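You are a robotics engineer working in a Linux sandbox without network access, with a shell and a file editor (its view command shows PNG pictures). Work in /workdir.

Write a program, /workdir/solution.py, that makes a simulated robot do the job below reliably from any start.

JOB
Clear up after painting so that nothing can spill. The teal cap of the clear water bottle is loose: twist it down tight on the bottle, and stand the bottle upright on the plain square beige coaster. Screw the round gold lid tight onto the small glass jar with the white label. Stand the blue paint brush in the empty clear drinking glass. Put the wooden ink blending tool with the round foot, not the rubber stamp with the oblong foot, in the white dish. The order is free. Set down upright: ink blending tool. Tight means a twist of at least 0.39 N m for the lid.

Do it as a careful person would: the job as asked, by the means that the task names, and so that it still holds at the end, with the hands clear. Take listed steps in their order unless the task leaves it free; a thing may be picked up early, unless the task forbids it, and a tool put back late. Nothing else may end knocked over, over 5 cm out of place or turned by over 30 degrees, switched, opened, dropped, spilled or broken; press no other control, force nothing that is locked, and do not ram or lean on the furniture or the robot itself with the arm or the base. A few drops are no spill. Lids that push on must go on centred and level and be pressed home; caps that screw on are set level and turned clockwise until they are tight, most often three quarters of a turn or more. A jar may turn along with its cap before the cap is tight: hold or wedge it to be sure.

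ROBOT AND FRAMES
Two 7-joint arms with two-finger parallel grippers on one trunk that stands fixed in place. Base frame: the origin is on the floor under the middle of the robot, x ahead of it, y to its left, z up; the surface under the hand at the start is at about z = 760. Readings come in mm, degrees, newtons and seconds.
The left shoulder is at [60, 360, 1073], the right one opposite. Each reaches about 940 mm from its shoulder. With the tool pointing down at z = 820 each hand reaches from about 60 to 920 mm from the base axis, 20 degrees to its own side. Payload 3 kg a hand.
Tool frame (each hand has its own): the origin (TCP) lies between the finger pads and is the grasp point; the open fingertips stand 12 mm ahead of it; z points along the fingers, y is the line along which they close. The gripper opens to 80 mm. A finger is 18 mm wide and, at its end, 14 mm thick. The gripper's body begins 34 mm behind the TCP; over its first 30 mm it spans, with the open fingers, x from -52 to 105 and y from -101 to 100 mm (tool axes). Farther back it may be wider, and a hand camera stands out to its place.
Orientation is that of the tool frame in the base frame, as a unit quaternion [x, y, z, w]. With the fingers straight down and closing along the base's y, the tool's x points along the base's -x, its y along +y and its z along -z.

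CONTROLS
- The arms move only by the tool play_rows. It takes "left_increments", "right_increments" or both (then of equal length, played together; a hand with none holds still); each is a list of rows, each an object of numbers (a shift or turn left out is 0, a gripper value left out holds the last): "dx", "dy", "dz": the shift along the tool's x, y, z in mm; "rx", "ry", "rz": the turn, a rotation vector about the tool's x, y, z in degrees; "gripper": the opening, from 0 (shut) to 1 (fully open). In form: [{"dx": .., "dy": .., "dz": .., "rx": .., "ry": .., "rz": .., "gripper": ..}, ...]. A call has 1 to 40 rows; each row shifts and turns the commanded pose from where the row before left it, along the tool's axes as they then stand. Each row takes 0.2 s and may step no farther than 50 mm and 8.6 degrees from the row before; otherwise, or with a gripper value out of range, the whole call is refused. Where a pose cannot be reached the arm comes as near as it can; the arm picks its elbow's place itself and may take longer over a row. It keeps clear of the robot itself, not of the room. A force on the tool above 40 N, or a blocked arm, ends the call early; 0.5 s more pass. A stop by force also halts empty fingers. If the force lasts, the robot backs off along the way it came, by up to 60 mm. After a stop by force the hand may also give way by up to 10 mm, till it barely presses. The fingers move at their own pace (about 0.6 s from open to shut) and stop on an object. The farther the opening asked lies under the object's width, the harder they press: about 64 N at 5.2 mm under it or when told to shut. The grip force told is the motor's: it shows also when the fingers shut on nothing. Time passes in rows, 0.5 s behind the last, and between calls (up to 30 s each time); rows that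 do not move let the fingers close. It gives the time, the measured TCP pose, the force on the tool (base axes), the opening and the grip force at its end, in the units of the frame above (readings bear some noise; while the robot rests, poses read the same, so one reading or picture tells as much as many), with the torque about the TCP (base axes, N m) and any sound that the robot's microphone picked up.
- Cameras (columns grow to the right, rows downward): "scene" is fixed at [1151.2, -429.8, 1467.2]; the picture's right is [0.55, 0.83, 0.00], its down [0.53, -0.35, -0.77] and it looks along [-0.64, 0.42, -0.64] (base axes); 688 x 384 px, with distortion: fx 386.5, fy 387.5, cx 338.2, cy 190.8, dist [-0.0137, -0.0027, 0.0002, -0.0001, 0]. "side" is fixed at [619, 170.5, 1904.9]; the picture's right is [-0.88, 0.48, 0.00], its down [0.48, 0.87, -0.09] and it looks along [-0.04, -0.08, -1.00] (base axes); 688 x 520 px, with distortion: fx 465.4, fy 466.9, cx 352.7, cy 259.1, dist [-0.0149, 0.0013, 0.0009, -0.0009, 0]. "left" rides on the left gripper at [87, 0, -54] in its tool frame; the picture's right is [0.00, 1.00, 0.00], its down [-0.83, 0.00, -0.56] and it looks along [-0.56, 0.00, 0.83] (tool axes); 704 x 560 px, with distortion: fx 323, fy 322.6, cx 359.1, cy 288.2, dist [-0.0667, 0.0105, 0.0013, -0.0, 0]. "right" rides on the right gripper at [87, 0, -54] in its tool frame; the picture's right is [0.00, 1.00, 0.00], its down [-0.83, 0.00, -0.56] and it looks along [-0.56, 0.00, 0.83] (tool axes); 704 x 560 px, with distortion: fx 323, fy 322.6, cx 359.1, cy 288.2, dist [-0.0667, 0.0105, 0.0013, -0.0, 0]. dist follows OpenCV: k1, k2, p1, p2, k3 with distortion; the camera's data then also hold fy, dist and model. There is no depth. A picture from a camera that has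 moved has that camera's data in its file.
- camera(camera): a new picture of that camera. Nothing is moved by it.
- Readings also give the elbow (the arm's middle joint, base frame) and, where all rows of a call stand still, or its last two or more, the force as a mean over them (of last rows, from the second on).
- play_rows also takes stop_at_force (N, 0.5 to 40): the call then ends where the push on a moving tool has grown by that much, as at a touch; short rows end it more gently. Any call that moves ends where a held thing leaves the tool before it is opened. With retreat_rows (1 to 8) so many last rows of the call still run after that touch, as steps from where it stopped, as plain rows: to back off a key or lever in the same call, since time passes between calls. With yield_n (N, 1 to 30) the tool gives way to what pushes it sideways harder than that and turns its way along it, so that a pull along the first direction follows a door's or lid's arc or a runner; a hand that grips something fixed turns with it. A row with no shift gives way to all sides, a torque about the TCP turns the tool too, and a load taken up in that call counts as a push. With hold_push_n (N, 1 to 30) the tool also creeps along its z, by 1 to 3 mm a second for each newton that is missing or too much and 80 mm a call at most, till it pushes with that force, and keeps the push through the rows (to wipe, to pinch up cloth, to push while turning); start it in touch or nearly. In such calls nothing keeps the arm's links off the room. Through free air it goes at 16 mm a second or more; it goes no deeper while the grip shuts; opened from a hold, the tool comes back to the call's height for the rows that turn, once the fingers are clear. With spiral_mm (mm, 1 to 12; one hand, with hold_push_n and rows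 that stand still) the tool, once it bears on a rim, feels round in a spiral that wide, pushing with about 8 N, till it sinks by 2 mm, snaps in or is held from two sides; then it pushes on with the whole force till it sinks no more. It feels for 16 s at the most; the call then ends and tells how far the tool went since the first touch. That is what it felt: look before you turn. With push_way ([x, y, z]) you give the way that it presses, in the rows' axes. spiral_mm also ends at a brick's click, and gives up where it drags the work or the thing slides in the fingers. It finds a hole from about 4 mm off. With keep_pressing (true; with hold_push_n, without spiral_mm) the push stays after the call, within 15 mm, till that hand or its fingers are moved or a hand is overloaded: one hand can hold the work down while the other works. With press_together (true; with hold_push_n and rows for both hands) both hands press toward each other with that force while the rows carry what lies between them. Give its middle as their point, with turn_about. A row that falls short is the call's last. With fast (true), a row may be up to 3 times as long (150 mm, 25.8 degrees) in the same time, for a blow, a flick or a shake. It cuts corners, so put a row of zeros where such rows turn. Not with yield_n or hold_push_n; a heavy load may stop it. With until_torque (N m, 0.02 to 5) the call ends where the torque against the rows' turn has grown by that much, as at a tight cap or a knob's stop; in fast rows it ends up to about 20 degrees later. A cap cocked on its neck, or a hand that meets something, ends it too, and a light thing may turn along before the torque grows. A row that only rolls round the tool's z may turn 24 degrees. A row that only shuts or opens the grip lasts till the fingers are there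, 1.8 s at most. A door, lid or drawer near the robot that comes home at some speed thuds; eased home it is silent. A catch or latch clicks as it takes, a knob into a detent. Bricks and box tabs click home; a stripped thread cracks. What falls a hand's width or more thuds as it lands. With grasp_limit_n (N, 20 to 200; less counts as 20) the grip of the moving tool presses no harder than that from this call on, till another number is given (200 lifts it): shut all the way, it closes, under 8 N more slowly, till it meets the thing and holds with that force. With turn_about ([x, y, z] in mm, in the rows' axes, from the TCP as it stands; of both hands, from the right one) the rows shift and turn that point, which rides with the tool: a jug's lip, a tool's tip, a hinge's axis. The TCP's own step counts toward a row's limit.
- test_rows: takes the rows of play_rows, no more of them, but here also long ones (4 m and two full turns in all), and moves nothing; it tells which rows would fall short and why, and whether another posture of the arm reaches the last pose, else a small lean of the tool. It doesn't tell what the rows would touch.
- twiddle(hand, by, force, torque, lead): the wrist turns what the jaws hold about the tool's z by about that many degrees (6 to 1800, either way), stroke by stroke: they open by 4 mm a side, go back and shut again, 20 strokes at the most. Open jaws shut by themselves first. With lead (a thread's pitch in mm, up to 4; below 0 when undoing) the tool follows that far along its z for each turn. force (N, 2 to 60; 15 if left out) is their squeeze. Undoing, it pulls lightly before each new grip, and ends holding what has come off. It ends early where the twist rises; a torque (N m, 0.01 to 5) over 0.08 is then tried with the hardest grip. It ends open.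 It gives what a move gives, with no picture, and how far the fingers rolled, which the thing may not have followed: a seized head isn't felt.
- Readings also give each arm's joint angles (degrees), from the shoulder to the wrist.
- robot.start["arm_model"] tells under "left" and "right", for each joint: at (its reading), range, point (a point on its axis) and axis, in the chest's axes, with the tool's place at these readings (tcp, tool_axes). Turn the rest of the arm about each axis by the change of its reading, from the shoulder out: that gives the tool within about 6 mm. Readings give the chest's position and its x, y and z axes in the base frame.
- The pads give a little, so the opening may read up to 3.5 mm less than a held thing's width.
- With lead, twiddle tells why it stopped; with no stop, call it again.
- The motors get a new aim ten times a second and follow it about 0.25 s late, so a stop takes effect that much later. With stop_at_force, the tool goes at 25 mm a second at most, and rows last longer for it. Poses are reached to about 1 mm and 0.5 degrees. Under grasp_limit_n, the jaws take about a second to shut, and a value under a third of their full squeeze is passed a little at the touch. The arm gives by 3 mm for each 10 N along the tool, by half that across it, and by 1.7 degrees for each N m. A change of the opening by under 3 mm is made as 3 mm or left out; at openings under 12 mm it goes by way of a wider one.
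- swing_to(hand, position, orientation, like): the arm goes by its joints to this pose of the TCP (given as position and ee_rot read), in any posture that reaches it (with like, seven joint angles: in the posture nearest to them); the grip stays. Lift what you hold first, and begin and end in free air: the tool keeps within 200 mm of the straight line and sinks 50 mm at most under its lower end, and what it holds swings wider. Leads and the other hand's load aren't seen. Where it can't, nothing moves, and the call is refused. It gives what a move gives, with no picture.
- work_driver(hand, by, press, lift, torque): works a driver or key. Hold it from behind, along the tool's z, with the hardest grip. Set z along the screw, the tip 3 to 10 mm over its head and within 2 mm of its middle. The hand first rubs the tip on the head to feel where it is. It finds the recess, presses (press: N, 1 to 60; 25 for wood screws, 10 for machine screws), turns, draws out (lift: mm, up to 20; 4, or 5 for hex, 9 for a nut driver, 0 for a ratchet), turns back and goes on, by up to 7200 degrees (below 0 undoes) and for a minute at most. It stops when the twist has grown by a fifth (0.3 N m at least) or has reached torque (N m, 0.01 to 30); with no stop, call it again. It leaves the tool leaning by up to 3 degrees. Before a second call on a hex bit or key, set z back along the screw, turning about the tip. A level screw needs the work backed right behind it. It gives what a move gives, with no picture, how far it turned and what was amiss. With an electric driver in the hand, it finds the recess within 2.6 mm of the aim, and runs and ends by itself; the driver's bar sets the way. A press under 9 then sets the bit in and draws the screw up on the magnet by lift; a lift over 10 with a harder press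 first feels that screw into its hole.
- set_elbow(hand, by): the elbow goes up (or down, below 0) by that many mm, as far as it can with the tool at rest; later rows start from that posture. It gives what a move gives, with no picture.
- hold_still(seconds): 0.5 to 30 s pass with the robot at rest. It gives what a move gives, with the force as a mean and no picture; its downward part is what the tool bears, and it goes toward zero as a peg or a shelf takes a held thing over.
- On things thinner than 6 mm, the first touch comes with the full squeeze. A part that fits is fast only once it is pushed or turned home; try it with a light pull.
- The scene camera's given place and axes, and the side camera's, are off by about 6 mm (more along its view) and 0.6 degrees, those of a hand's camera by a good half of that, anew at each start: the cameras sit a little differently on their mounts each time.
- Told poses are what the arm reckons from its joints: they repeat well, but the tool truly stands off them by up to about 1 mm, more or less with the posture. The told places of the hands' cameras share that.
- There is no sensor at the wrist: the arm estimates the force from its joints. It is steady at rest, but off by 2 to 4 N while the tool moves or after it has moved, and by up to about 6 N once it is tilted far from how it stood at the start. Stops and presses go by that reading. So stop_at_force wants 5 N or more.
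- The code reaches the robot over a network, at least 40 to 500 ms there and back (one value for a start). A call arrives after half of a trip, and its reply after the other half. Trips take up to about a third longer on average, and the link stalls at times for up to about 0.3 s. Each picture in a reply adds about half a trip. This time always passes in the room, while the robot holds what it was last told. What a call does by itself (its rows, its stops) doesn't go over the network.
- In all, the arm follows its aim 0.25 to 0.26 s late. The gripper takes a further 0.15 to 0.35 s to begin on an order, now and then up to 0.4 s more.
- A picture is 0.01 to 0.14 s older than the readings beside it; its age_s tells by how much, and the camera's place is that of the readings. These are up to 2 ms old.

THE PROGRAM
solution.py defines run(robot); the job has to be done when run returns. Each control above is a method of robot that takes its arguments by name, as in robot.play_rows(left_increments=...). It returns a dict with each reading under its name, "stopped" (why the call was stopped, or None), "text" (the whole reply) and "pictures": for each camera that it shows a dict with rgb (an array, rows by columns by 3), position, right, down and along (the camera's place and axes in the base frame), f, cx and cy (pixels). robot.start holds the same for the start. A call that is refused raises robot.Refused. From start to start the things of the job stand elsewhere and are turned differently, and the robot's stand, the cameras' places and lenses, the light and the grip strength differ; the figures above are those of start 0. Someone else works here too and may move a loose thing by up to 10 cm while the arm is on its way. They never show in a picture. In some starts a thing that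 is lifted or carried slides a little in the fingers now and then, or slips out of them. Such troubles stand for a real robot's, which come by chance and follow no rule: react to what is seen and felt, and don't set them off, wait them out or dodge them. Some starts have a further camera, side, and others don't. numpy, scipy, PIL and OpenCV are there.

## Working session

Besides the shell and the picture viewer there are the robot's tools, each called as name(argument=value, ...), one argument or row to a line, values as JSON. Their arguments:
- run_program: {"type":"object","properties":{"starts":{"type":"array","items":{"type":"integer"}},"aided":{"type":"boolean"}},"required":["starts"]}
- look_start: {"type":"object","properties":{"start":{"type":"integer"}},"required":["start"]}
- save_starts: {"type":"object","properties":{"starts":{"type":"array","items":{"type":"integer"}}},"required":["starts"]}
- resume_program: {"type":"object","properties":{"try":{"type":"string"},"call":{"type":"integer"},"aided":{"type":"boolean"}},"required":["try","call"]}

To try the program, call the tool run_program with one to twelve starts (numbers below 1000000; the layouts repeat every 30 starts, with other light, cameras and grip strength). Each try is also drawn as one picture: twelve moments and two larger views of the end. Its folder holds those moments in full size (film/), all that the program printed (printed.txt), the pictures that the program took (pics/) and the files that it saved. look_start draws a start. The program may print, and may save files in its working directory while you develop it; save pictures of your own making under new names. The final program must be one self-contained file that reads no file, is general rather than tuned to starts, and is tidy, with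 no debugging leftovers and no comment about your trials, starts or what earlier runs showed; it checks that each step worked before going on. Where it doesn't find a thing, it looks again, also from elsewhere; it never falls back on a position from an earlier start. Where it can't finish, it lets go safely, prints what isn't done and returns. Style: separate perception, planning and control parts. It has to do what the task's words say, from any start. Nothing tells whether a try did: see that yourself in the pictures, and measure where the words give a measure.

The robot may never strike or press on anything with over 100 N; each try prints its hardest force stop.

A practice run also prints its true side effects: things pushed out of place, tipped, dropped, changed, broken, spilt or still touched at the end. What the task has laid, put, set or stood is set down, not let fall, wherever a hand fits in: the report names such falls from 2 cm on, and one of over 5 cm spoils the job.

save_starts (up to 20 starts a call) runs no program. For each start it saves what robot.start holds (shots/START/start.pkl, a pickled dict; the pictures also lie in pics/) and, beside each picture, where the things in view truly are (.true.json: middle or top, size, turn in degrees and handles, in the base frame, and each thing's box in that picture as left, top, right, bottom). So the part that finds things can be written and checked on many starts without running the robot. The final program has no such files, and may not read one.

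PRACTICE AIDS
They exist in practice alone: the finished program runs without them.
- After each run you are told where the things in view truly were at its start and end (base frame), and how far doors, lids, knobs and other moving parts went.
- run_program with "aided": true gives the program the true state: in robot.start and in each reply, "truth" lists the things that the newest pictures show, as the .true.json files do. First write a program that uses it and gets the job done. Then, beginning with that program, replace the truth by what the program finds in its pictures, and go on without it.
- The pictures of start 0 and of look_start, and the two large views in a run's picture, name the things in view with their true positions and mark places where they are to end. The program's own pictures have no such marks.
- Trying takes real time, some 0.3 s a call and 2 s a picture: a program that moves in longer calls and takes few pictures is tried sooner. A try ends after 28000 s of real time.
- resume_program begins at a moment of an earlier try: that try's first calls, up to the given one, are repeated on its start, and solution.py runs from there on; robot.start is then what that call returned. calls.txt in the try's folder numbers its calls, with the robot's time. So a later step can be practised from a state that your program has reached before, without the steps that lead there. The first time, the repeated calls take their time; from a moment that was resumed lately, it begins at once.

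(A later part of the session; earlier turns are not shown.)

View /workdir/runs/041_start254/film.png

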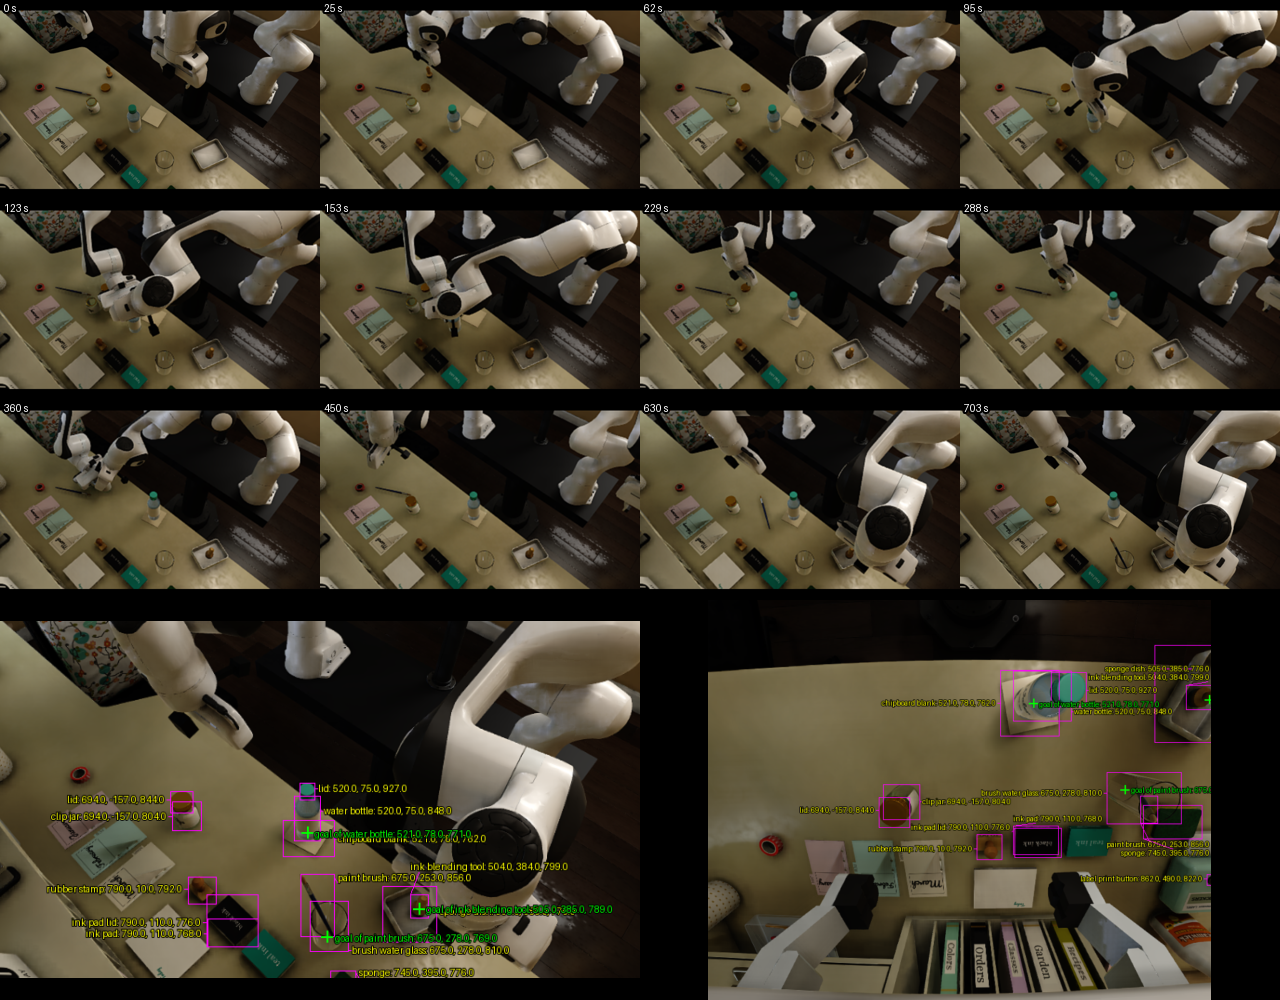

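```bash
cd /workdir && cat src/d_control.py
```

```text
# ======================================================================================
# Control
# ======================================================================================

# The most that one row may shift (mm) and turn (degrees).
BRISK, STEADY, LADEN, SLOW, CREEP = (45.0, 8.0), (22.0, 6.0), (15.0, 6.0), (5.0, 4.0), (1.5, 3.0)
TOUCH_N, PRESS_N, FULL_GRIP_N = 7.0, 12.0, 200.0
HOLD_N = {"bottle": 45.0, "closed jar": 60.0}
FIRM_NM, FIRM_STEPS, HARD_NM, TWIST_STEP = 0.52, 7, 1.2, 3.5
SAME_PLACE = 12.0
MOST_ATTEMPTS, MOST_STEPS = 6, 40

PARK = {"left": (330, 600, 1120, 180, 0), "right": (330, -600, 1120, 180, 0)}
VIEWPOINTS = [{"right": (630, y, 1125, 180, 15), "left": (630, y + 500, 1125, 180, 15)} for y in (-380, -210, -40)]
MORE_VIEWPOINTS = [{"right": (x, y, 1060, 180, 5), "left": (x, y + 560, 1060, 180, 5)}
                   for y in (-450, -250, -50) for x in (540, 700)]


class Trouble(Exception):
    """A step has not worked, so the table has to be looked at anew."""


def required(plan, complaint):
    if plan is None:
        raise Trouble(complaint)
    return plan


class Hands:
    """The robot's controls and readings, in terms of poses."""

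    def __init__(self, robot):
        self.robot, self.readings = robot, dict(robot.start)
        self.turns, self.failures = dict.fromkeys(HANDS, 180.0), []

    def axes(self, hand):
        return Rotation.from_quat(self.readings[f"{hand}_ee_rot"]).as_matrix()

    def pose(self, hand):
        axes = self.axes(hand)
        turn, lean = np.degrees([np.arctan2(axes[0, 1], -axes[1, 1]), np.arctan2(axes[2, 0], -axes[2, 2])])
        turn += 360 * round((self.turns[hand] - turn) / 360)
        return np.array([*self.readings[f"{hand}_position"], turn, lean])

    def opening(self, hand):
        return self.readings[f"{hand}_opening"]

    def twist(self, hand):
        """The clockwise torque that this hand puts on what the other one holds."""
        return (self.readings[f"{hand}_wrist_torque"][2] - self.readings[f"{OTHER[hand]}_wrist_torque"][2]) / 2

    def view(self, hand):
        self.readings.update(self.robot.camera(camera=hand))
        return View(hand, self.readings["pictures"][hand], self.pose(hand)[:3], self.axes(hand), self.opening(hand))

    def play(self, rows, **options):
        """Play each hand's rows; tells why they were stopped, or None."""
        try:
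            self.readings.update(self.robot.play_rows(
                **{f"{hand}_increments": own for hand, own in rows.items()}, **options))
        except self.robot.Refused as refusal:
            raise Trouble(f"a move was refused: {refusal}") from refusal
        return self.readings["stopped"]

    def _rows(self, hand, stations):
        places = np.vstack([self.pose(hand)[:3], stations[:, :3]])
        axes = np.concatenate([[self.axes(hand)], tool_axes(stations)])
        shifts = np.einsum("ni,nij->nj", np.diff(places, axis=0), axes[:-1])
        turns = Rotation.from_matrix(axes[:-1].transpose(0, 2, 1) @ axes[1:]).as_rotvec(degrees=True)
        return [dict(zip(("dx", "dy", "dz", "rx", "ry", "rz"), row)) for row in np.hstack([shifts, turns]).tolist()]

    def follow(self, ways, pace, openings=None, **options):
        """Lead each hand through its poses, easing in and out; tells why it was stopped, or None."""
        ways = {hand: np.vstack([self.pose(hand), way]) for hand, way in ways.items()}
        marks = {}
        for hand, way in ways.items():
            steps = np.diff(way, axis=0, prepend=way[:1])
            marks[hand] = np.cumsum(np.maximum(np.linalg.norm(steps[:, :3], axis=1) / pace[0],
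                                               np.linalg.norm(steps[:, 3:], axis=1) / pace[1]) + 1e-6)
        count = int(max(own[-1] for own in marks.values())) + 3
        speeds = np.minimum(np.arange(1, count + 1), np.arange(count, 0, -1)).clip(0, 3)
        for shares in np.array_split(np.cumsum(speeds) / speeds.sum(), (count + 39) // 40):
            rows = {}
            for hand, way in ways.items():
                stations = np.stack([np.interp(shares * marks[hand][-1], marks[hand], part) for part in way.T], 1)
                rows[hand] = self._rows(hand, stations)
                self.turns[hand] = (stations[0, 3] + stations[-1, 3]) / 2
            for hand, opening in (openings or {}).items():
                rows[hand][0]["gripper"] = opening / 80
            if self.play(rows, **options):
                break
        return self.readings["stopped"]

    def move_all(self, ways, pace=BRISK, openings=None):
        """Go through free air, and make sure of arriving."""
        for _ in range(2):
            stopped = self.follow(ways, pace, openings)
            ways = {hand: np.atleast_2d(way)[-1] for hand, way in ways.items()}
            missed = [Failure(hand, end) for hand, end in ways.items() if np.abs(self.pose(hand) - end).max() > 6]
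            if stopped or not missed:
                break
        self.failures += missed
        if stopped or missed:
            raise Trouble(f"a move was stopped: {stopped}" if stopped else "a pose was not reached")

    def move(self, hand, way, pace=BRISK):
        self.move_all({hand: way}, pace)

    def rise(self, hand, pace=BRISK):
        pose = self.pose(hand)
        if pose[2] < safe_height(pose) - 8:
            self.move(hand, at_height(pose, safe_height(pose)), pace)

    def travel(self, poses, openings):
        """Take empty hands up, across above everything, and straight down to their poses."""
        for hand in poses:
            self.rise(hand)
        over = {hand: at_height(pose, max(pose[2], safe_height(pose))) for hand, pose in poses.items()}
        self.move_all(over, BRISK, openings)
        for hand, pose in poses.items():
            if pose[2] < over[hand][2]:
                self.approach(hand, pose)

    def straighten(self, hand, joints):
        """Bring the elbow, which wanders as the arm works, back to about these joint angles."""
        with contextlib.suppress(self.robot.Refused):
            self.readings.update(self.robot.swing_to(
                hand=hand, position=self.readings[f"{hand}_position"],
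                orientation=self.readings[f"{hand}_ee_rot"], like=np.degrees(joints).tolist()))

    def approach(self, hand, pose, *by_way_of):
        """Go the last stretch to a pose gently, giving up at a touch."""
        for _ in range(4):
            before = self.pose(hand)[:3]
            ahead = [station for station in by_way_of if station[2] < before[2]]
            self.follow({hand: [*ahead, pose]}, SLOW, stop_at_force=TOUCH_N)
            left, gone = (np.linalg.norm(self.pose(hand)[:3] - place) for place in (pose[:3], before))
            if left < 1.8 or gone < 1.5:
                break
        if left > 3.0:
            self.failures.append(Failure(hand, pose))
            raise Trouble("the hand has stopped short of its place")

    def feel_down(self, hand, pose):
        """Sink till the hand or its load touches; tells how far above the pose that is."""
        for _ in range(3):
            before = self.pose(hand)[2]
            touched = self.follow({hand: shifted(pose, -7 * UP)}, CREEP, stop_at_force=TOUCH_N)
            height = self.pose(hand)[2]
            if not touched or height < pose[2] + 2 or before - height < 1:
                break
        return height - pose[2]

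    def set_opening(self, hand, opening):
        """Open or narrow the empty hand; a grip is first eased, so that the thing stays where it is."""
        now = self.opening(hand)
        easing = [{"gripper": min(now + 5, 80) / 80}, {}] if self.readings[f"{hand}_grasp_force"] > 5 else []
        if abs(now - opening) > 3:
            self.play({hand: easing + [{"gripper": opening / 80}]})

    def squeeze(self, hand, width, force):
        """Shut the fingers on something that should be this wide."""
        self.play({hand: [{"gripper": 0.0}, {}, {}]}, grasp_limit_n=force)
        if not self.holds(hand, width):
            raise Trouble(f"the fingers shut to {self.opening(hand):.0f} mm instead of {width:.0f}")

    def holds(self, hand, width):
        return -5.0 < self.opening(hand) - width < 3.5


# What a hand carries: its name and width, the pose it was taken at and, in the
# tool frame, balls that have to keep clear of things and points on its outline.
Load = namedtuple("Load", "name width grasp balls outline")


class Worker:
    """Looks, takes, carries and sets down, and keeps the scene up to date."""

    def __init__(self, robot):
        start = robot.start
        self.hands = Hands(robot)
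        self.arms = {hand: Arm(start["arm_model"][hand], start["chest position"], start["chest axes"])
                     for hand in HANDS}
        self.cameras, self.loads, self.scene = {}, {}, None

    def _views_from(self, viewpoints):
        views = {hand: [] for hand in HANDS}
        for poses in viewpoints:
            self.hands.travel(poses, dict.fromkeys(HANDS, 80))
            for hand in HANDS:
                views[hand].append(self.hands.view(hand))
        if not self.cameras:
            self.cameras = {hand: (camera_mount(own), table_colour(own)) for hand, own in views.items()}
        return [view.developed(*self.cameras[hand]) for hand, own in views.items() for view in own]

    def survey(self):
        """Look the table over, and again from elsewhere if a thing is missing."""
        earlier = self.scene.things if self.scene else {}
        views = self._views_from(VIEWPOINTS)
        things = find_all(views, earlier)
        if missing(things):
            views += self._views_from(MORE_VIEWPOINTS)
            things = find_all(views, earlier)
        self.scene = Scene(self.arms, self.hands.failures, things, *table_map(views))
        for hand, arm in self.arms.items():
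            self.hands.straighten(hand, arm.solve(self.hands.pose(hand)[None])[0][0])

    def view(self, hand):
        return self.hands.view(hand).developed(*self.cameras[hand])

    def locate(self, view, name, within=20.0):
        """Find a thing anew in a view; tells how far it is from where it was, or None."""
        before, standing, load = self.scene.things[name], dict(self.scene.things), self.loads.get(view.hand)
        if load:
            view = view.without([view.tcp + load.outline @ view.axes.T])
            del standing[load.name]
        now = find(name, [cleared(view, name, standing).over(self.scene.support(name))], before, within)
        if now is None:
            return None
        self.scene.things[name] = now
        return np.array([now.x - before.x, now.y - before.y, 0.0])

    def confirm(self, hand, name):
        """Look at a thing that has to be about where it was; tells how far from there it is."""
        shift = self.locate(self.view(hand), name)
        if shift is None or np.linalg.norm(shift) > SAME_PLACE:
            raise Trouble(f"the {name} is no longer seen where it was")
        return shift

    def hover(self, hand, name, grasp):
        """Bring the hand over a grasp and look; tells how far the thing is from where it was.

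        The fainter the thing shows, the less this look may change its place.
        """
        self.hands.travel({hand: shifted(grasp, HOVER * UP), OTHER[hand]: PARK[OTHER[hand]]},
                          {hand: max(GRIPS[name].opening, 46)})
        view = self.view(hand)
        if rearranged(view, self.scene.things):
            raise Trouble("something has been moved")
        shift = self.locate(view, name)
        if shift is None or np.linalg.norm(shift) > SAME_PLACE * ramp(self.scene.things[name].score, 0.0, 0.8):
            self.hands.failures.append(Failure(hand, grasp, SAME_PLACE))
            raise Trouble(f"the {name} is not seen clearly where it was")
        return shift

    def grasp(self, hand, name, grasp):
        """Shut the hand on a round thing from above."""
        grasp = shifted(grasp, self.hover(hand, name, grasp))
        self.hands.approach(hand, grasp, shifted(grasp, 32 * UP))
        self.hands.squeeze(hand, GRIPS[name].width, GRIPS[name].force)

    def take(self, hand, name, grasp):
        self.grasp(hand, name, grasp)
        grip, axes = GRIPS[name], self.hands.axes(hand)
        outline = [circle(radius + 3, level - grip.height, 16)[0]
                   for _, _, radius, top in SOLIDS[name] for level in (-3, top)]
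        underside = np.pad(circle(grip.foot, -grip.height, 12)[0] @ axes, ((0, 0), (0, 1)))
        self.loads[hand] = Load(name, grip.width, self.hands.pose(hand), underside, np.vstack(outline) @ axes)

    def take_lying(self, hand, name, grasp):
        """Pinch a lying thing; gives its axis in the hand."""
        hands, grip, before = self.hands, GRIPS[name], self.scene.things[name]
        self.hover(hand, name, grasp)
        now = self.scene.things[name]
        along = (grasp[:2] - before[:2]) @ heading(before.yaw)[:2]
        turned = (now.yaw - before.yaw + 180) % 360 - 180
        if abs(turned) > 15:
            raise Trouble(f"the {name} has been turned")
        grasp = shifted(grasp, turn=turned)
        grasp[:2] = now[:2] + along * heading(now.yaw)[:2]
        hands.set_opening(hand, grip.opening)
        hands.approach(hand, grasp, shifted(grasp, 40 * UP))
        hands.squeeze(hand, grip.width, grip.force)
        held = axis_in_hand(self.scene, name, hands.pose(hand))
        line = held.foot + np.linspace(0, -2 * LYING[name].foot[0], 21)[:, None] * held.way
        outline = line[:, None] + combinations((0,), (-1, 1), (-1, 1)) * (grip.foot + 4)
        self.loads[hand] = Load(name, grip.width, hands.pose(hand), np.insert(line, 3, grip.foot, axis=1),
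                                outline.reshape(-1, 3))
        return held

    def check_load(self, hand):
        load = self.loads[hand]
        if not self.hands.holds(hand, load.width):
            raise Trouble(f"the {load.name} has slipped")

    def carry(self, hand, pose, end_height=0.0):
        """Carry the load, low over the table, to above a pose."""
        load = self.loads[hand]
        way = self.scene.low_way(hand, self.hands.pose(hand), pose, load.name, load.balls)
        self.hands.move(hand, shifted(self.hands.pose(hand), 12 * UP), SLOW)
        self.check_load(hand)
        if way[0, 2] > self.hands.pose(hand)[2] + 10:
            self.hands.move(hand, way[0], STEADY)
        self.hands.move(hand, [*way, at_height(pose, max(way[-1, 2], pose[2], TABLE + end_height))], LADEN)
        self.check_load(hand)

    def carry_to(self, hand, target, plan, looking_height):
        """Carry the load over a target, following that if it was moved; gives the pose to set it down at."""
        for _ in range(3):
            pose = required(plan(), f"there is no room for the hand at the {target}")
            self.carry(hand, pose, looking_height)
            view = self.view(hand)
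            shift = self.locate(view, target)
            if shift is not None and np.linalg.norm(shift) < SAME_PLACE:
< truncated lines 305-308 >
...r seen")
        raise Trouble(f"the {target} does not stay in its place")

    def lower(self, hand, pose):
        """Lower the load till it touches; tells how far above the pose that is."""
        way = [at_height(pose, self.hands.pose(hand)[2]), shifted(pose, 10 * UP)]
        self.hands.follow({hand: way}, SLOW, stop_at_force=TOUCH_N)
        return self.hands.feel_down(hand, pose)

    def set_down(self, hand, pose):
        """Lower the load till it stands, let go and rise."""
        name, taken_at = self.loads[hand].name, self.loads[hand].grasp
        if self.lower(hand, pose) > 18 and apart(pose, taken_at) > 5:
            raise Trouble(f"the {name} has met something on its way down")
        self.hands.set_opening(hand, GRIPS[name].opening)
        del self.loads[hand]
        self.scene.things[name] = Sighting(*pose[:2], 0.0, 1.0)
        self.hands.move(hand, shifted(self.hands.pose(hand), 35 * UP), STEADY)

    def shift(self, name, place, spin=0.0):
        """Take a round thing to a bare place, turning it by about `spin`; tells by how much it did turn."""
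        hand, grasp = required(plan_transfer(self.scene, name, place, spin=spin), f"the {name} cannot be moved")
        self.take(hand, name, grasp)
        pose = plan_pose(self.scene, hand, name, place, 0.0, grasp[4], grasp[3] + spin)[0]
        self.carry(hand, pose)
        self.set_down(hand, pose)
        return pose[3] - grasp[3]

    def stand_on(self, name, target):
        """Stand a round thing in the middle of a target, by way of the other hand if need be."""
        scene, support = self.scene, SUPPORT[target]
        if not plan_transfer(scene, name, scene.things[target], support):
            self.shift(name, required(plan_relay(scene, name, 45.0), f"there is no room to pass the {name} on"))
        hand, grasp = required(plan_transfer(scene, name, scene.things[target], support),
                               f"no hand can take the {name} to the {target}")

        def plan():
            pose, merit = plan_pose(scene, hand, name, scene.things[target], support, grasp[4], grasp[3])
            return pose if np.isfinite(merit) else None

        self.take(hand, name, grasp)
        self.set_down(hand, self.carry_to(hand, target, plan, 130.0))

    def stand_up(self, name):
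        """If the thing has fallen over, stand it on the table again."""
        fallen = f"fallen {name}"
        if fallen in self.scene.things:
            hand, grasp, pose = required(plan_righting(self.scene, fallen), f"no hand can stand the {name} up")
            self.take_lying(hand, fallen, grasp)
            self.carry(hand, pose)
            self.set_down(hand, pose)
            raise Trouble(f"the {name} had to be stood up")

    def let_go(self):
        """Put back what a hand still carries, and get both hands clear."""
        for hand in HANDS:
            load = self.loads.pop(hand, None)
            if load:
                self.hands.play({hand: [{}] * 3})
            if load and self.hands.opening(hand) > 3:
                self.loads[hand] = load._replace(width=self.hands.opening(hand))
                if apart(self.hands.pose(hand), load.grasp) > 5:
                    self.carry(hand, load.grasp)
                self.set_down(hand, load.grasp)
            if self.hands.readings[f"{hand}_grasp_force"] > 5:
                self.hands.set_opening(hand, min(self.hands.opening(hand) + 16, 80))
            self.hands.rise(hand)


class Job(Worker):
    """The four tasks."""

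    def __init__(self, robot):
        super().__init__(robot)
        self.run_down, self.tight = set(), set()
        self.jar_home, self.jar_spin = None, 0.0

    def open_tasks(self):
        """What is still to do, by the latest look: descriptions, each with the step that does it."""
        things = self.scene.things

        def within(name, place, distance):
            return name in things and place is not None and apart(things[name], place) < distance

        tasks = (
            ("the ink blending tool does not stand in the dish", self.put_tool_away,
             within("tool", things.get("dish"), 28)),
            ("the bottle's cap is not tight", self.close_bottle, "bottle" in self.tight),
            ("the bottle does not stand on the coaster", self.put_bottle_away,
             within("bottle", things.get("coaster"), 14)),
            ("the gold lid is not tight on the jar", self.close_jar, "closed jar" in self.tight & things.keys()),
            ("the jar is not back in its place", self.put_jar_back, self.jar_home is None),
            ("the brush does not stand in the glass", self.put_brush_away, "standing brush" in things))
        return {description: step for description, step, done in tasks if not done}

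    def expect(self, *names):
        """Make sure that these things are there, and have not fallen over."""
        for name in names:
            self.stand_up(name)
            required(self.scene.things.get(name), f"the {name} is not found")

    def put_tool_away(self):
        self.expect("tool", "dish")
        self.stand_on("tool", "dish")

    def put_bottle_away(self):
        self.expect("bottle", "coaster")
        if "bottle" not in self.run_down:
            raise Trouble("the bottle cannot be lifted by its loose cap")
        self.stand_on("bottle", "coaster")

    def close_bottle(self):
        self.expect("bottle")
        scene = self.scene
        if "bottle" not in self.run_down:
            hand, first, angle = required(plan_cap_roll(scene), "there is no room for a hand over the bottle")
            self.grasp(hand, "bottle", first)
            self.roll_down(hand, "bottle", angle)
        if plan_hold(scene, "bottle").merit < 0:
            coaster = scene.things.get("coaster")
            if coaster and plan_holds(scene, "bottle", [coaster[:2]], SUPPORT["coaster"])[0].merit >= 0:
                self.stand_on("bottle", "coaster")
            else:
                self.shift("bottle", required(plan_workplace(scene, "bottle"), "there is no room to hold the bottle"))
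        self.tighten("bottle")
        if "coaster" in scene.things and not scene.support("bottle"):
            self.put_bottle_away()

    def close_jar(self):
        scene = self.scene
        if "closed jar" not in scene.things:
            self.tight.discard("closed jar")
            self.put_lid_on()
        if plan_hold(scene, "closed jar").merit < 0:
            spot = required(plan_workplace(scene, "closed jar"), "there is no room to hold the jar")
            self.jar_home = self.jar_home or scene.things["closed jar"]
            self.jar_spin += self.shift("closed jar", spot)
        self.tighten("closed jar")
        if self.jar_home:
            self.put_jar_back()

    def put_jar_back(self):
        self.expect("closed jar")
        if apart(self.scene.things["closed jar"], self.jar_home) > SAME_PLACE:
            self.jar_spin += self.shift("closed jar", self.jar_home, -self.jar_spin)
        self.jar_home = None

    def put_lid_on(self):
        self.expect("lid", "jar")
        scene, hands = self.scene, self.hands
        hand, grasp = required(plan_lid(scene), "no hand can take the lid to the jar")
        self.take(hand, "lid", grasp)
        underside = np.array([*scene.things["lid"][:2], TABLE + scene.support("lid")]) - hands.pose(hand)[:3]
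        underside = underside @ hands.axes(hand) * (1, 0, 1)

        def roll():
            return plan_roll(scene, hand, "lid", scene.things["jar"], SUPPORT["jar"] + GRIPS["lid"].height)

        seat = at_height(self.carry_to(hand, "jar", lambda: roll()[0], 150.0), TABLE + SUPPORT["jar"])
        sag = lid_sag(self.view(hand), hands.pose(hand)[:3] + hands.axes(hand) @ underside)
        self.seat_lid(hand, shifted(seat, sag * UP - tool_axes(seat) @ underside))
        del self.loads[hand]
        self.roll_down(hand, "closed jar", roll()[1])
        del scene.things["lid"], scene.things["jar"]

    def seat_lid(self, hand, seat):
        """Hook the lid over the neck. It is on if it sinks below the rim, or else if the jar rises with it."""
        hands = self.hands
        for way in plan_hooking(self.scene, hand, seat):
            hands.move(hand, shifted(way[0], 8 * UP), STEADY)
            hands.move(hand, way[0], SLOW)
            hands.follow({hand: way[1:]}, CREEP, stop_at_force=10)
            sunk = abs(hands.feel_down(hand, seat)) < LID_DEPTH / 2
            self.check_load(hand)
            if sunk:
                return
            hands.move(hand, shifted(seat, 55 * UP), SLOW)
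            if self.locate(self.view(hand), "jar") is None and self.lower(hand, seat) > -LID_DEPTH / 2:
                return
        raise Trouble("the lid does not sink onto the jar")

    def roll_down(self, hand, name, angle):
        """Run the gripped cap down its thread while pressing the vessel to the table, and let go."""
        hands = self.hands
        hands.play({hand: [{}] * 8}, hold_push_n=PRESS_N)
        hands.turns[hand] -= angle / 2
        stopped = hands.play({hand: [{"rz": 8.0}] * round(angle / 8)}, hold_push_n=PRESS_N)
        if stopped:
            raise Trouble(f"the cap does not turn: {stopped}")
        hands.play({hand: [{"dz": -0.3 * PRESS_N}]})
        hands.set_opening(hand, GRIPS[name].opening)
        self.run_down.add(name)
        self.scene.things[name] = Sighting(*hands.pose(hand)[:2], 0.0, 1.0)
        hands.move(hand, shifted(hands.pose(hand), 35 * UP), STEADY)

    def tighten(self, name):
        """Hold the vessel from the side with one hand, and twist its cap tight with the other."""
        scene, hands = self.scene, self.hands
        hold = plan_hold(scene, name)
        holder = required(hold.holder, f"there is no room to hold the {name}")
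        twister, grip = OTHER[holder], GRIPS[name]
        cap = np.array([*scene.things[name][:2], TABLE + scene.support(name) + grip.height, hold.pose[3], TWIST_LEAN])
        lookout = required(plan_view(scene, holder, cap[:3], np.array([*cap[:2], SAFE_Z + 8, cap[3], 15])),
                           f"the {name} cannot be looked at")
        hands.travel({holder: lookout, twister: PARK[twister]}, {holder: 80})
        shift = self.confirm(holder, name)
        side, cap = shifted(hold.pose, shift), shifted(cap, shift)
        hands.travel({holder: at_height(backed_off(side, HOLD_APPROACH), safe_height(side))}, {})
        try:
            hands.travel({twister: backed_off(cap, 170), holder: backed_off(side, HOLD_APPROACH)},
                         {twister: grip.opening})
            self.confirm(twister, name)
            hands.approach(holder, side)
            hands.squeeze(holder, 2 * grip.foot, HOLD_N[name])
            across = hands.axes(holder)[:, 1]
            cap = shifted(cap, (hands.pose(holder) - cap)[:3] @ across * across)
            scene.things[name] = Sighting(*cap[:2], 0.0, 1.0)
            hands.move(twister, shifted(cap, 130 * UP), STEADY)
            hands.approach(twister, cap)
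            self.twist_tight(twister, name, cap, hold)
        finally:
            hands.set_opening(twister, grip.opening)
            hands.move(twister, at_height(hands.pose(twister), cap[2] + 150), STEADY)
            hands.move(twister, backed_off(cap, 210))
            hands.set_opening(holder, 80)
            hands.move(holder, at_height(backed_off(side, HOLD_APPROACH), hands.pose(holder)[2] + 5), STEADY)
            hands.travel(PARK, {})

    def twist_tight(self, hand, name, cap, hold):
        """Twist the cap till it has resisted firmly for several steps, or will go no farther."""
        firm = []
        for twist in self.twists(hand, name, cap, hold):
            if twist > FIRM_NM:
                firm.append(twist)
            if twist > HARD_NM or len(firm) >= FIRM_STEPS:
                print(f"The cap of the {name} took a twist of {max(firm):.2f} N m.")
                self.tight.add(name)
                return
        raise Trouble(f"the cap of the {name} does not get tight")

    def twists(self, hand, name, cap, hold):
        """Turn the cap grip by grip, in small steps once it resists; yields the torque after each step."""
        hands = self.hands
        first, last = (shifted(cap, turn=turn - cap[3]) for turn in (hold.first, hold.last))
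        for _ in range(int(400 / (hold.first - hold.last))):
            hands.set_opening(hand, GRIPS[name].opening)
            hands.move(hand, first, STEADY)
            slack = hands.twist(hand)
            hands.squeeze(hand, GRIPS[name].width, FULL_GRIP_N)
            hands.follow({hand: last}, (5.0, 3.0), until_torque=0.35)
            yield hands.twist(hand) - slack
            for _ in range(round((hands.pose(hand)[3] - hold.last) / TWIST_STEP)):
                hands.follow({hand: shifted(hands.pose(hand), turn=-TWIST_STEP)}, SLOW)
                yield hands.twist(hand) - slack

    def put_brush_away(self):
        self.expect("brush", "glass")
        scene, hands = self.scene, self.hands
        plan = plan_brush(scene)
        if plan is None:
            hand, grasp, lay = required(plan_brush_relay(scene), "no hand can take the brush to the glass")
            self.take_lying(hand, "brush", grasp)
            self.carry(hand, lay)
            self.set_down(hand, lay)
            return
        hand, grasp = plan
        held = self.take_lying(hand, "brush", grasp)
        self.carry_to(hand, "glass", lambda: plan_glass_view(scene, hand, held), 0.0)
        pose, merit = plan_standing(scene, hand, held)
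        if not np.isfinite(merit):
            raise Trouble("there is no room for the hand at the glass")
        hands.move(hand, shifted(pose, OVER_GLASS * UP), STEADY)
        hands.move(hand, shifted(pose, 110 * UP), STEADY)
        self.check_load(hand)
        hands.follow({hand: shifted(pose, 8 * UP)}, SLOW, stop_at_force=TOUCH_N)
        if hands.feel_down(hand, shifted(pose, 4 * UP)) > 40:
            raise Trouble("the brush does not go into the glass")
        hands.set_opening(hand, 50)
        del self.loads[hand]
        hands.move(hand, backed_off(hands.pose(hand), 30), STEADY)
        hands.move(hand, at_height(hands.pose(hand), SAFE_Z + 70))


def run(robot):
    job, attempts = Job(robot), Counter()
    tasks = {"the table could not be looked at": None}
    for _ in range(MOST_STEPS):
        try:
            job.let_go()
            job.survey()
            tasks = job.open_tasks()
            worth_trying = [task for task in tasks if attempts[task] < MOST_ATTEMPTS]
            if not worth_trying:
                break
            task = min(worth_trying, key=lambda task: attempts[task] // 3)
            attempts[task] += 1
            tasks[task]()
        except Trouble as trouble:
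            print(f"Looking again, because {trouble}.")
    with contextlib.suppress(Trouble):
        job.let_go()
    for task in tasks:
        print(f"Not done: {task}.")
    if not tasks:
        print("The job is done.")
```

```bash
cd /workdir && ls runs/041_start254/pics | tail -50 | tr '\n' ' '; echo; cat dev/build.sh; ls dev; cat dev/probe.py 2>/dev/null | head -80
```

```text
257_left.json 257_left.png 258_right.json 258_right.png 264_right.json 264_right.png 272_right.json 272_right.png 284_left.json 284_left.png 285_right.json 285_right.png 288_left.json 288_left.png 289_right.json 289_right.png 291_left.json 291_left.png 292_right.json 292_right.png 297_right.json 297_right.png 310_left.json 310_left.png 311_right.json 311_right.png 313_left.json 313_left.png 314_right.json 314_right.png 316_left.json 316_left.png 317_right.json 317_right.png 323_left.json 323_left.png 332_left.json 332_left.png 341_left.json 341_left.png 342_right.json 342_right.png 344_left.json 344_left.png 345_right.json 345_right.png 347_left.json 347_left.png 348_right.json 348_right.png 
#!/bin/bash
cd /workdir; cat src/*.py > solution.py
if [ "$1" = dev ]; then cat dev/probe.py >> solution.py; fi
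if [ -n "$2" ]; then cat $2 >> solution.py; fi
python3 -m py_compile solution.py && (python3 -m pyflakes solution.py 2>/dev/null; wc -l solution.py); rm -rf __pycache__
base.py
build.sh
cam.py
cj.py
cj2.py
cl.py
ed.py
ev.py
fa.py
fing.py
hv.py
jy.py
lc.sh
lg.sh
li.py
li2.py
lt.py
mont.py
ms.py
nb.py
pm.py
pm2.py
post.py
probe.py
rl.py
sim.py
sl.py
sm.sh
solution_v023.py
solution_v031.py
solution_v032.py
solution_v039.py
solution_v041.py
sv.py
t212.py
tb.py
tr.py
x_spin.py


# ---------------- DEV PROBE ----------------
import sys as _sys, time as _time, traceback as _tb
_N={'water bottle':'bottle','chipboard blank':'coaster','clip jar':'jar','paint brush':'brush','ink blending tool':'tool','sponge dish':'dish','brush water glass':'glass','rubber stamp':'stamp'}
_LOG=[None]; _T={}
def _log(*a): print(*a,file=_LOG[0],flush=True)
def _f(v,n=1): return ' '.join('%.*f'%(n,x) for x in v)
def _truth(o):
    tr=o.get('truth') or []
    if isinstance(tr,dict): tr=tr.get('things',[])
    out=[]
    for t in tr:
        if 'centre' not in t: continue
        n=_N.get(t['name'],t['name'])
        if n=='lid' and t['size'][0]<40: n='cap'
        if n.startswith(('ink pad','chipboard div')): n+=str(round(t['centre'][1]/25))
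        v=(*t['centre'],t.get('yaw',0),t.get('tilt',0))
        if n not in _T or max(abs(a-b) for a,b in zip(v,_T[n]))>0.5:
            if n in _T or n in _N.values() or n in('lid','cap'): out.append('%s(%s)'%(n,_f(v,0)))
            _T[n]=v
    return ' '.join(out)
class _Spy:
    def __init__(s,r): s.r=r; s.start=r.start; s.Refused=r.Refused; s.n=0; _log('START',_truth(r.start))
    def __getattr__(s,name):
        def call(**k):
            o=getattr(s.r,name)(**k); s.n+=1
            st=[f.name for f in _tb.extract_stack() if f.name not in('call','play','follow','move_all','run','<module>','<genexpr>','view')][-2:]
            hs=[h for h in HANDS if h+'_increments' in k or k.get('camera')==h or k.get('hand')==h]
            txt=[]
            for h in hs:
                if h+'_position' not in o: continue
                A=Rotation.from_quat(o[h+'_ee_rot']).as_matrix()
                txt.append('%s[%s|%s] F%s Tz%.2f/%.2f o%.1f'%(h[0].upper(),_f(o[h+'_position']),_f(np.degrees([np.arctan2(A[0,1],-A[1,1])%(2*np.pi),np.arctan2(A[2,0],-A[2,2])]),0),_f(o[h+'_ft_force'],0),o[h+'_wrist_torque'][2],o[OTHER[h]+'_wrist_torque'][2],o[h+'_opening'])+(' J'+_f(o[h+'_joint angles'],0) if len(k.get(h+'_increments',[0]*99))>9 else ''))
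            extra=[l[:130] for l in o['text'].split('\n') if l and not l.startswith(('left_','right_','chest','time_s')) and 'allow a turn' not in l and 'stops so far' not in l and name!='camera']
            extra=['TOUCH' if 'as much as was asked' in l else l for l in extra]
            _log(s.n,'%.0fs'%o.get('time_s',0),'.'.join(st),'CAM' if name=='camera' else '',*txt,_truth(o),*(['!!']+extra if extra else []))
            return o
        return call
_find=find
def find(kind,views,near=None,within=np.inf,*a,**k):
    r=_find(kind,views,near,within,*a,**k)
    if near is not None or r is None:
        t=_T.get({'closed jar':'lid','bottle':'cap'}.get(kind,kind))
        if near is not None and within!=15: _log('  FIND',kind,r and _f(r[:3])+' s%.2f'%r.score,'err '+_f((r.x-t[0],r.y-t[1])) if r and t else '')
    return r
_find_all=find_all
def find_all(views,*a,**k):
    t0=_time.process_time(); r=_find_all(views,*a,**k); out=[]
    for n,s in r.items():
        t=_T.get({'closed jar':'lid','bottle':'cap'}.get(n,n))
        out.append('%s(%s s%.2f%s)'%(n,_f(s[:3] if n in('brush',) else s[:2],0),s.score,' e%.1f'%apart(s,t) if t else ''))
    _log('  SURVEY',len(views),' '.join(out),'%.0fs'%(_time.process_time()-t0)); return r
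_ti=Trouble.__init__
def _tinit(s,m): _ti(s,m); _log('  TROUBLE',m)
Trouble.__init__=_tinit
_run=run
def run(robot):
    _LOG[0]=open('log.txt','w')
    _run(_Spy(robot))
MOST_ATTEMPTS=4; MOST_STEPS=14
```

```bash
cd /workdir && cat dev/base.py; echo ------; cat dev/t212.py; echo ------; cat dev/pm2.py; echo -----; head -60 dev/sim.py; echo ----; cat dev/ed.py; ls runs/041_start254/pics | grep png | tr '\n' ' '
```

```text
import numpy as np, cv2, pickle
from scipy.spatial.transform import Rotation as Rot
def down(yaw=0.0, pitch=0.0):
    return Rot.from_euler('z',yaw,degrees=True).as_matrix()@np.diag([-1.,1,-1])@Rot.from_euler('y',pitch,degrees=True).as_matrix()
class B:
    def __init__(s,robot):
        s.r=robot; s.last=robot.start
    def call(s,name,**k):
        s.last=getattr(s.r,name)(**k); return s.last
    def pose(s,h): return np.array(s.last[h+'_position'],float),Rot.from_quat(s.last[h+'_ee_rot']).as_matrix()
    def rows(s,h,rows,**k): return s.call('play_rows',**{h+'_increments':rows},**k)
    def move(s,h,p=None,R=None,g=None,step=40,ang=8,**k):
        p0,R0=s.pose(h)
        p=p0 if p is None else np.array(p,float); R=R0 if R is None else R
        rv=Rot.from_matrix(R0.T@R).as_rotvec(degrees=True)
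        n=max(1,int(np.ceil(max(np.linalg.norm(p-p0)/step,np.linalg.norm(rv)/ang))))
        rows=[]
        for i in range(n):
            Ri=R0@Rot.from_rotvec(rv*i/n,degrees=True).as_matrix()
            d=Ri.T@(p-p0)/n
            row=dict(zip(('dx','dy','dz','rx','ry','rz'),map(float,[*d,*(rv/n)])))
            if g is not None: row['gripper']=g
            rows.append(row)
        for i in range(0,n,40):
            o=s.rows(h,rows[i:i+40],**k)
            if o['stopped']: break
        return o
    def say(s,h,tag=''):
        o=s.last; p,R=s.pose(h)
        yaw=np.degrees(np.arctan2(-R[0,1],R[1,1]))
        extra=[l for l in o['text'].split('\n') if not l.startswith(('left_','right_','chest','time_s'))]
        print(tag,'t',o['time_s'],p,'yaw %.1f'%yaw,'F',o[h+'_ft_force'],'T',o[h+'_wrist_torque'],'open',o[h+'_opening'],o[h+'_grasp_force'],'|',o['stopped'],extra)
def T(o,name,hi=None):
    tr=o['truth']
    if isinstance(tr,dict): tr=tr.get('things',tr)
    for t in tr:
        if t['name']==name and (hi is None or (t['size'][0]<40)==hi): return t
def att(az,lean):
    """camera toward azimuth az; fingers swung by lean toward az"""
    return down(az-180,lean)
def full(o):
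    return [l for l in o['text'].split('\n') if not l.startswith(('left_','right_','chest','time_s')) and 'allow a turn' not in l]
------
import sys; sys.path.insert(0,'/workdir/dev')
from rl import *
S=module('a','b')
V,cal=survey(S,'runs/031_start212')
fs=[f for f in sorted(glob.glob('runs/031_start212/pics/*.png')) if '/000_' not in f]
e=S.find_all(V,{}); print({k:np.round(e[k],2).tolist() for k in('tool','lid')})
for i in (6,13,20):
    v=mkview(S,fs[i],46); v=v.developed(*cal[v.hand])
    print([np.round(s,2).tolist() for s in S.sightings('tool',[v],e['tool'],20)[:1]], np.round(S.fit(S.LOOKS['tool'],[v],e['tool'][:3]),2))
    hull=S.placed(np.vstack([S.circle(27,h,16)[0] for h in (0,15)]),np.array([e['lid'][:3]]))
    print('   blanked',[np.round(s,2).tolist() for s in S.sightings('tool',[v.without(hull)],e['tool'],20)[:2]])
import cv2
im=(v.channels['warm']*S.CHANNEL_STEP*255).astype(np.uint8)[180:400,260:460]
rgb=v.picture['rgb'].copy()
for p,c in (((513,-213,0),(0,255,0)),(S.sightings('tool',[v],e['tool'],20)[0][:3],(255,0,0))):
    pts=S.placed(S.tool_cues(v.eye-(p[0],p[1],760))[0].points,np.array([p],float))[0]
    for u,w in zip(*v.pixels(pts)): rgb[int(round(w)),int(round(u))]=c
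mont([rgb[180:400,260:460],np.dstack([im]*3)],2,'/tmp/a.png',(400,440),[0,1])
------
import pickle,sys,numpy as np
R=sum([pickle.load(open(f,'rb')) for f in sys.argv[1:]],[])
for k in sorted({r[2] for r in R}):
    for name,o in (('joint',3),):
        Q=[r for r in R if r[2]==k]; P=[r for r in Q if r[9]]
        print(k[:7].ljust(7),name,'true',' '.join('%s/%d:%.2f'%(r[0],r[1],r[o]) for r in sorted(P,key=lambda r:r[o])[:4]),'| false',' '.join('%s/%d:%.2f'%(r[0],r[1],r[o+1]) for r in sorted(Q,key=lambda r:-r[o+1])[:3]),'| margin %.2f err %.1f/%.1f'%(min(r[o]-r[o+1] for r in P if r[o]),np.mean([r[o+2] for r in P]),max(r[o+2] for r in P)))
-----
import sys; sys.path.insert(0,'/workdir/dev')
from ev import *
S=module('a','b','c')
def fake(s,L=None):
    st=start(s); arms={h:S.Arm(st['arm_model'][h],st['chest position'],st['chest axes']) for h in S.HANDS}
    L0=layout(s); L=L or L0; dx,dy=L0['lid'][0]-620,L0['lid'][1]+220
    g=S.level_grid(S.AREA,S.MAP_CELL,0); X=g[...,0]-dx; Y=g[...,1]-dy
    bx=lambda x,y,a,b:(abs(X-x)<a)&(abs(Y-y)<b)
    bulky=bx(840,110,34,47)|bx(840,220,34,47)|bx(795,395,32,47)|bx(850,-470,22,22)
    cov=bulky|bx(915,-244,77,162)|bx(965,50,57,72)|bx(900,490,100,60)
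    return S.Scene(arms,[],{k:S.Sighting(*v,1.) for k,v in L.items()},g,(X>500)&~cov,cov,bulky)
def f(p): return 'NONE' if not p else '%s(%d,%d)'%(p[0][0],p[1][3],p[1][4])
def go(sc):
    T=sc.things; out=[]
    p=S.plan_transfer(sc,'tool',T['dish'],7); out.append('tool '+f(p)+('' if p else str(S.plan_relay(sc,'tool',40)))); T['tool']=T['dish']
    h=S.plan_holds(sc,'bottle',[T['bottle'][:2]])[0]; h2=S.plan_holds(sc,'bottle',[T['coaster'][:2]],4)[0]
    out.append('bot %.0f/%.0f %s'%(h.merit,h2.merit,f(S.plan_transfer(sc,'bottle',T['coaster'],4))))
    if max(h.merit,h2.merit)<0: out.append(str(S.plan_workplace(sc,'bottle')))
    T['bottle']=T['coaster']
    p=S.plan_lid(sc); out.append('lid '+f(p)+(' %d'%S.plan_roll(sc,p[0],'lid',T['jar'],95)[1] if p else ''))
    T['closed jar']=T.pop('jar'); T.pop('lid')
    h=S.plan_holds(sc,'closed jar',[T['closed jar'][:2]])[0]; out.append('jar %.0f'%h.merit)
    if h.merit<0:
        w=S.plan_workplace(sc,'closed jar'); out.append('NOSPOT' if w is None else 'move %d'%S.apart(w,T['closed jar']))
    else: out.append('%s%d'%(h.holder[0],h.pose[3]))
    p=S.plan_brush(sc); out.append('brush '+f(p))
    if p: out.append(str(S.plan_standing(sc,p[0],S.axis_in_hand(sc,'brush',p[1]))[0][3:].round()))
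    else:
        p=S.plan_brush_relay(sc); out.append('relay '+f(p)+(str(p[2].round()) if p else ''))
    return ' '.join(out)
if __name__=='__main__':
    for s in range(30):
        t0=time.time(); print(s,go(fake(s)),'%.0fs'%(time.time()-t0))
----
def sub(part,*pairs):
    import glob
    p=glob.glob(f'/workdir/src/{part}_*.py')[0]; s=open(p).read()
    for a,b in zip(pairs[::2],pairs[1::2]):
        assert s.count(a)==1,(s.count(a),a)
        s=s.replace(a,b)
    open(p,'w').write(s)
def fn(part,name,new):
    """replace the def/class called name (any indent) by new text"""
    import glob,re
    p=glob.glob(f'/workdir/src/{part}_*.py')[0]; L=open(p).read().split('\n')
    idx=[i for i,l in enumerate(L) if re.match(r'\s*(def|class) '+name+r'\b',l)]; assert len(idx)==1,(name,idx)
    i=idx[0]; ind=len(L[i])-len(L[i].lstrip()); j=i+1
    while j<len(L) and (not L[j].strip() or len(L[j])-len(L[j].lstrip())>ind): j+=1
    k=j
    while not L[k-1].strip(): k-=1
    L[i:(k if new else j)]=new.strip('\n').split('\n') if new else []
    open(p,'w').write('\n'.join(L))
000_left.png 000_right.png 000_scene.png 000_side.png 002_left.png 003_right.png 005_left.png 006_right.png 009_left.png 010_right.png 018_left.png 028_left.png 037_left.png 038_right.png 040_left.png 041_right.png 044_left.png 045_right.png 052_left.png 066_right.png 073_left.png 102_left.png 109_left.png 117_left.png 118_right.png 120_left.png 121_right.png 123_left.png 124_right.png 132_right.png 138_right.png 139_right.png 154_right.png 166_right.png 173_left.png 214_right.png 226_left.png 227_right.png 229_left.png 230_right.png 232_left.png 233_right.png 239_right.png 251_left.png 252_right.png 254_left.png 255_right.png 257_left.png 258_right.png 264_right.png 272_right.png 284_left.png 285_right.png 288_left.png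 289_right.png 291_left.png 292_right.png 297_right.png 310_left.png 311_right.png 313_left.png 314_right.png 316_left.png 317_right.png 323_left.png 332_left.png 341_left.png 342_right.png 344_left.png 345_right.png 347_left.png 348_right.png 
```

```bash
cd /workdir; ls shots | tr '\n' ' '; nproc
```

```text
0 1 10 1000 1001 1002 1003 1004 1005 1006 1007 1008 1009 1010 1011 1012 1013 1014 1015 1016 1017 1018 1019 1020 1021 1022 1023 1024 1025 1026 1027 1028 1029 1030 1031 1032 1033 1034 1035 1036 1037 1038 1039 1040 1041 1042 1043 1044 1045 1046 1047 1048 1049 1050 1051 1052 1053 1054 1055 1056 1057 1058 1059 1060 1061 1062 1063 1064 1065 1066 1067 1068 1069 1070 1071 1072 1073 1074 1075 1076 1077 1078 1079 1080 1081 1082 1083 1084 1085 1086 1087 1088 1089 1090 1091 1092 1093 1094 1095 1096 1097 1098 1099 11 12 13 14 15 16 17 18 19 2 20 21 22 23 24 25 26 27 28 29 3 30 31 32 33 34 35 36 37 38 39 4 5 6 7 8 9 2
```

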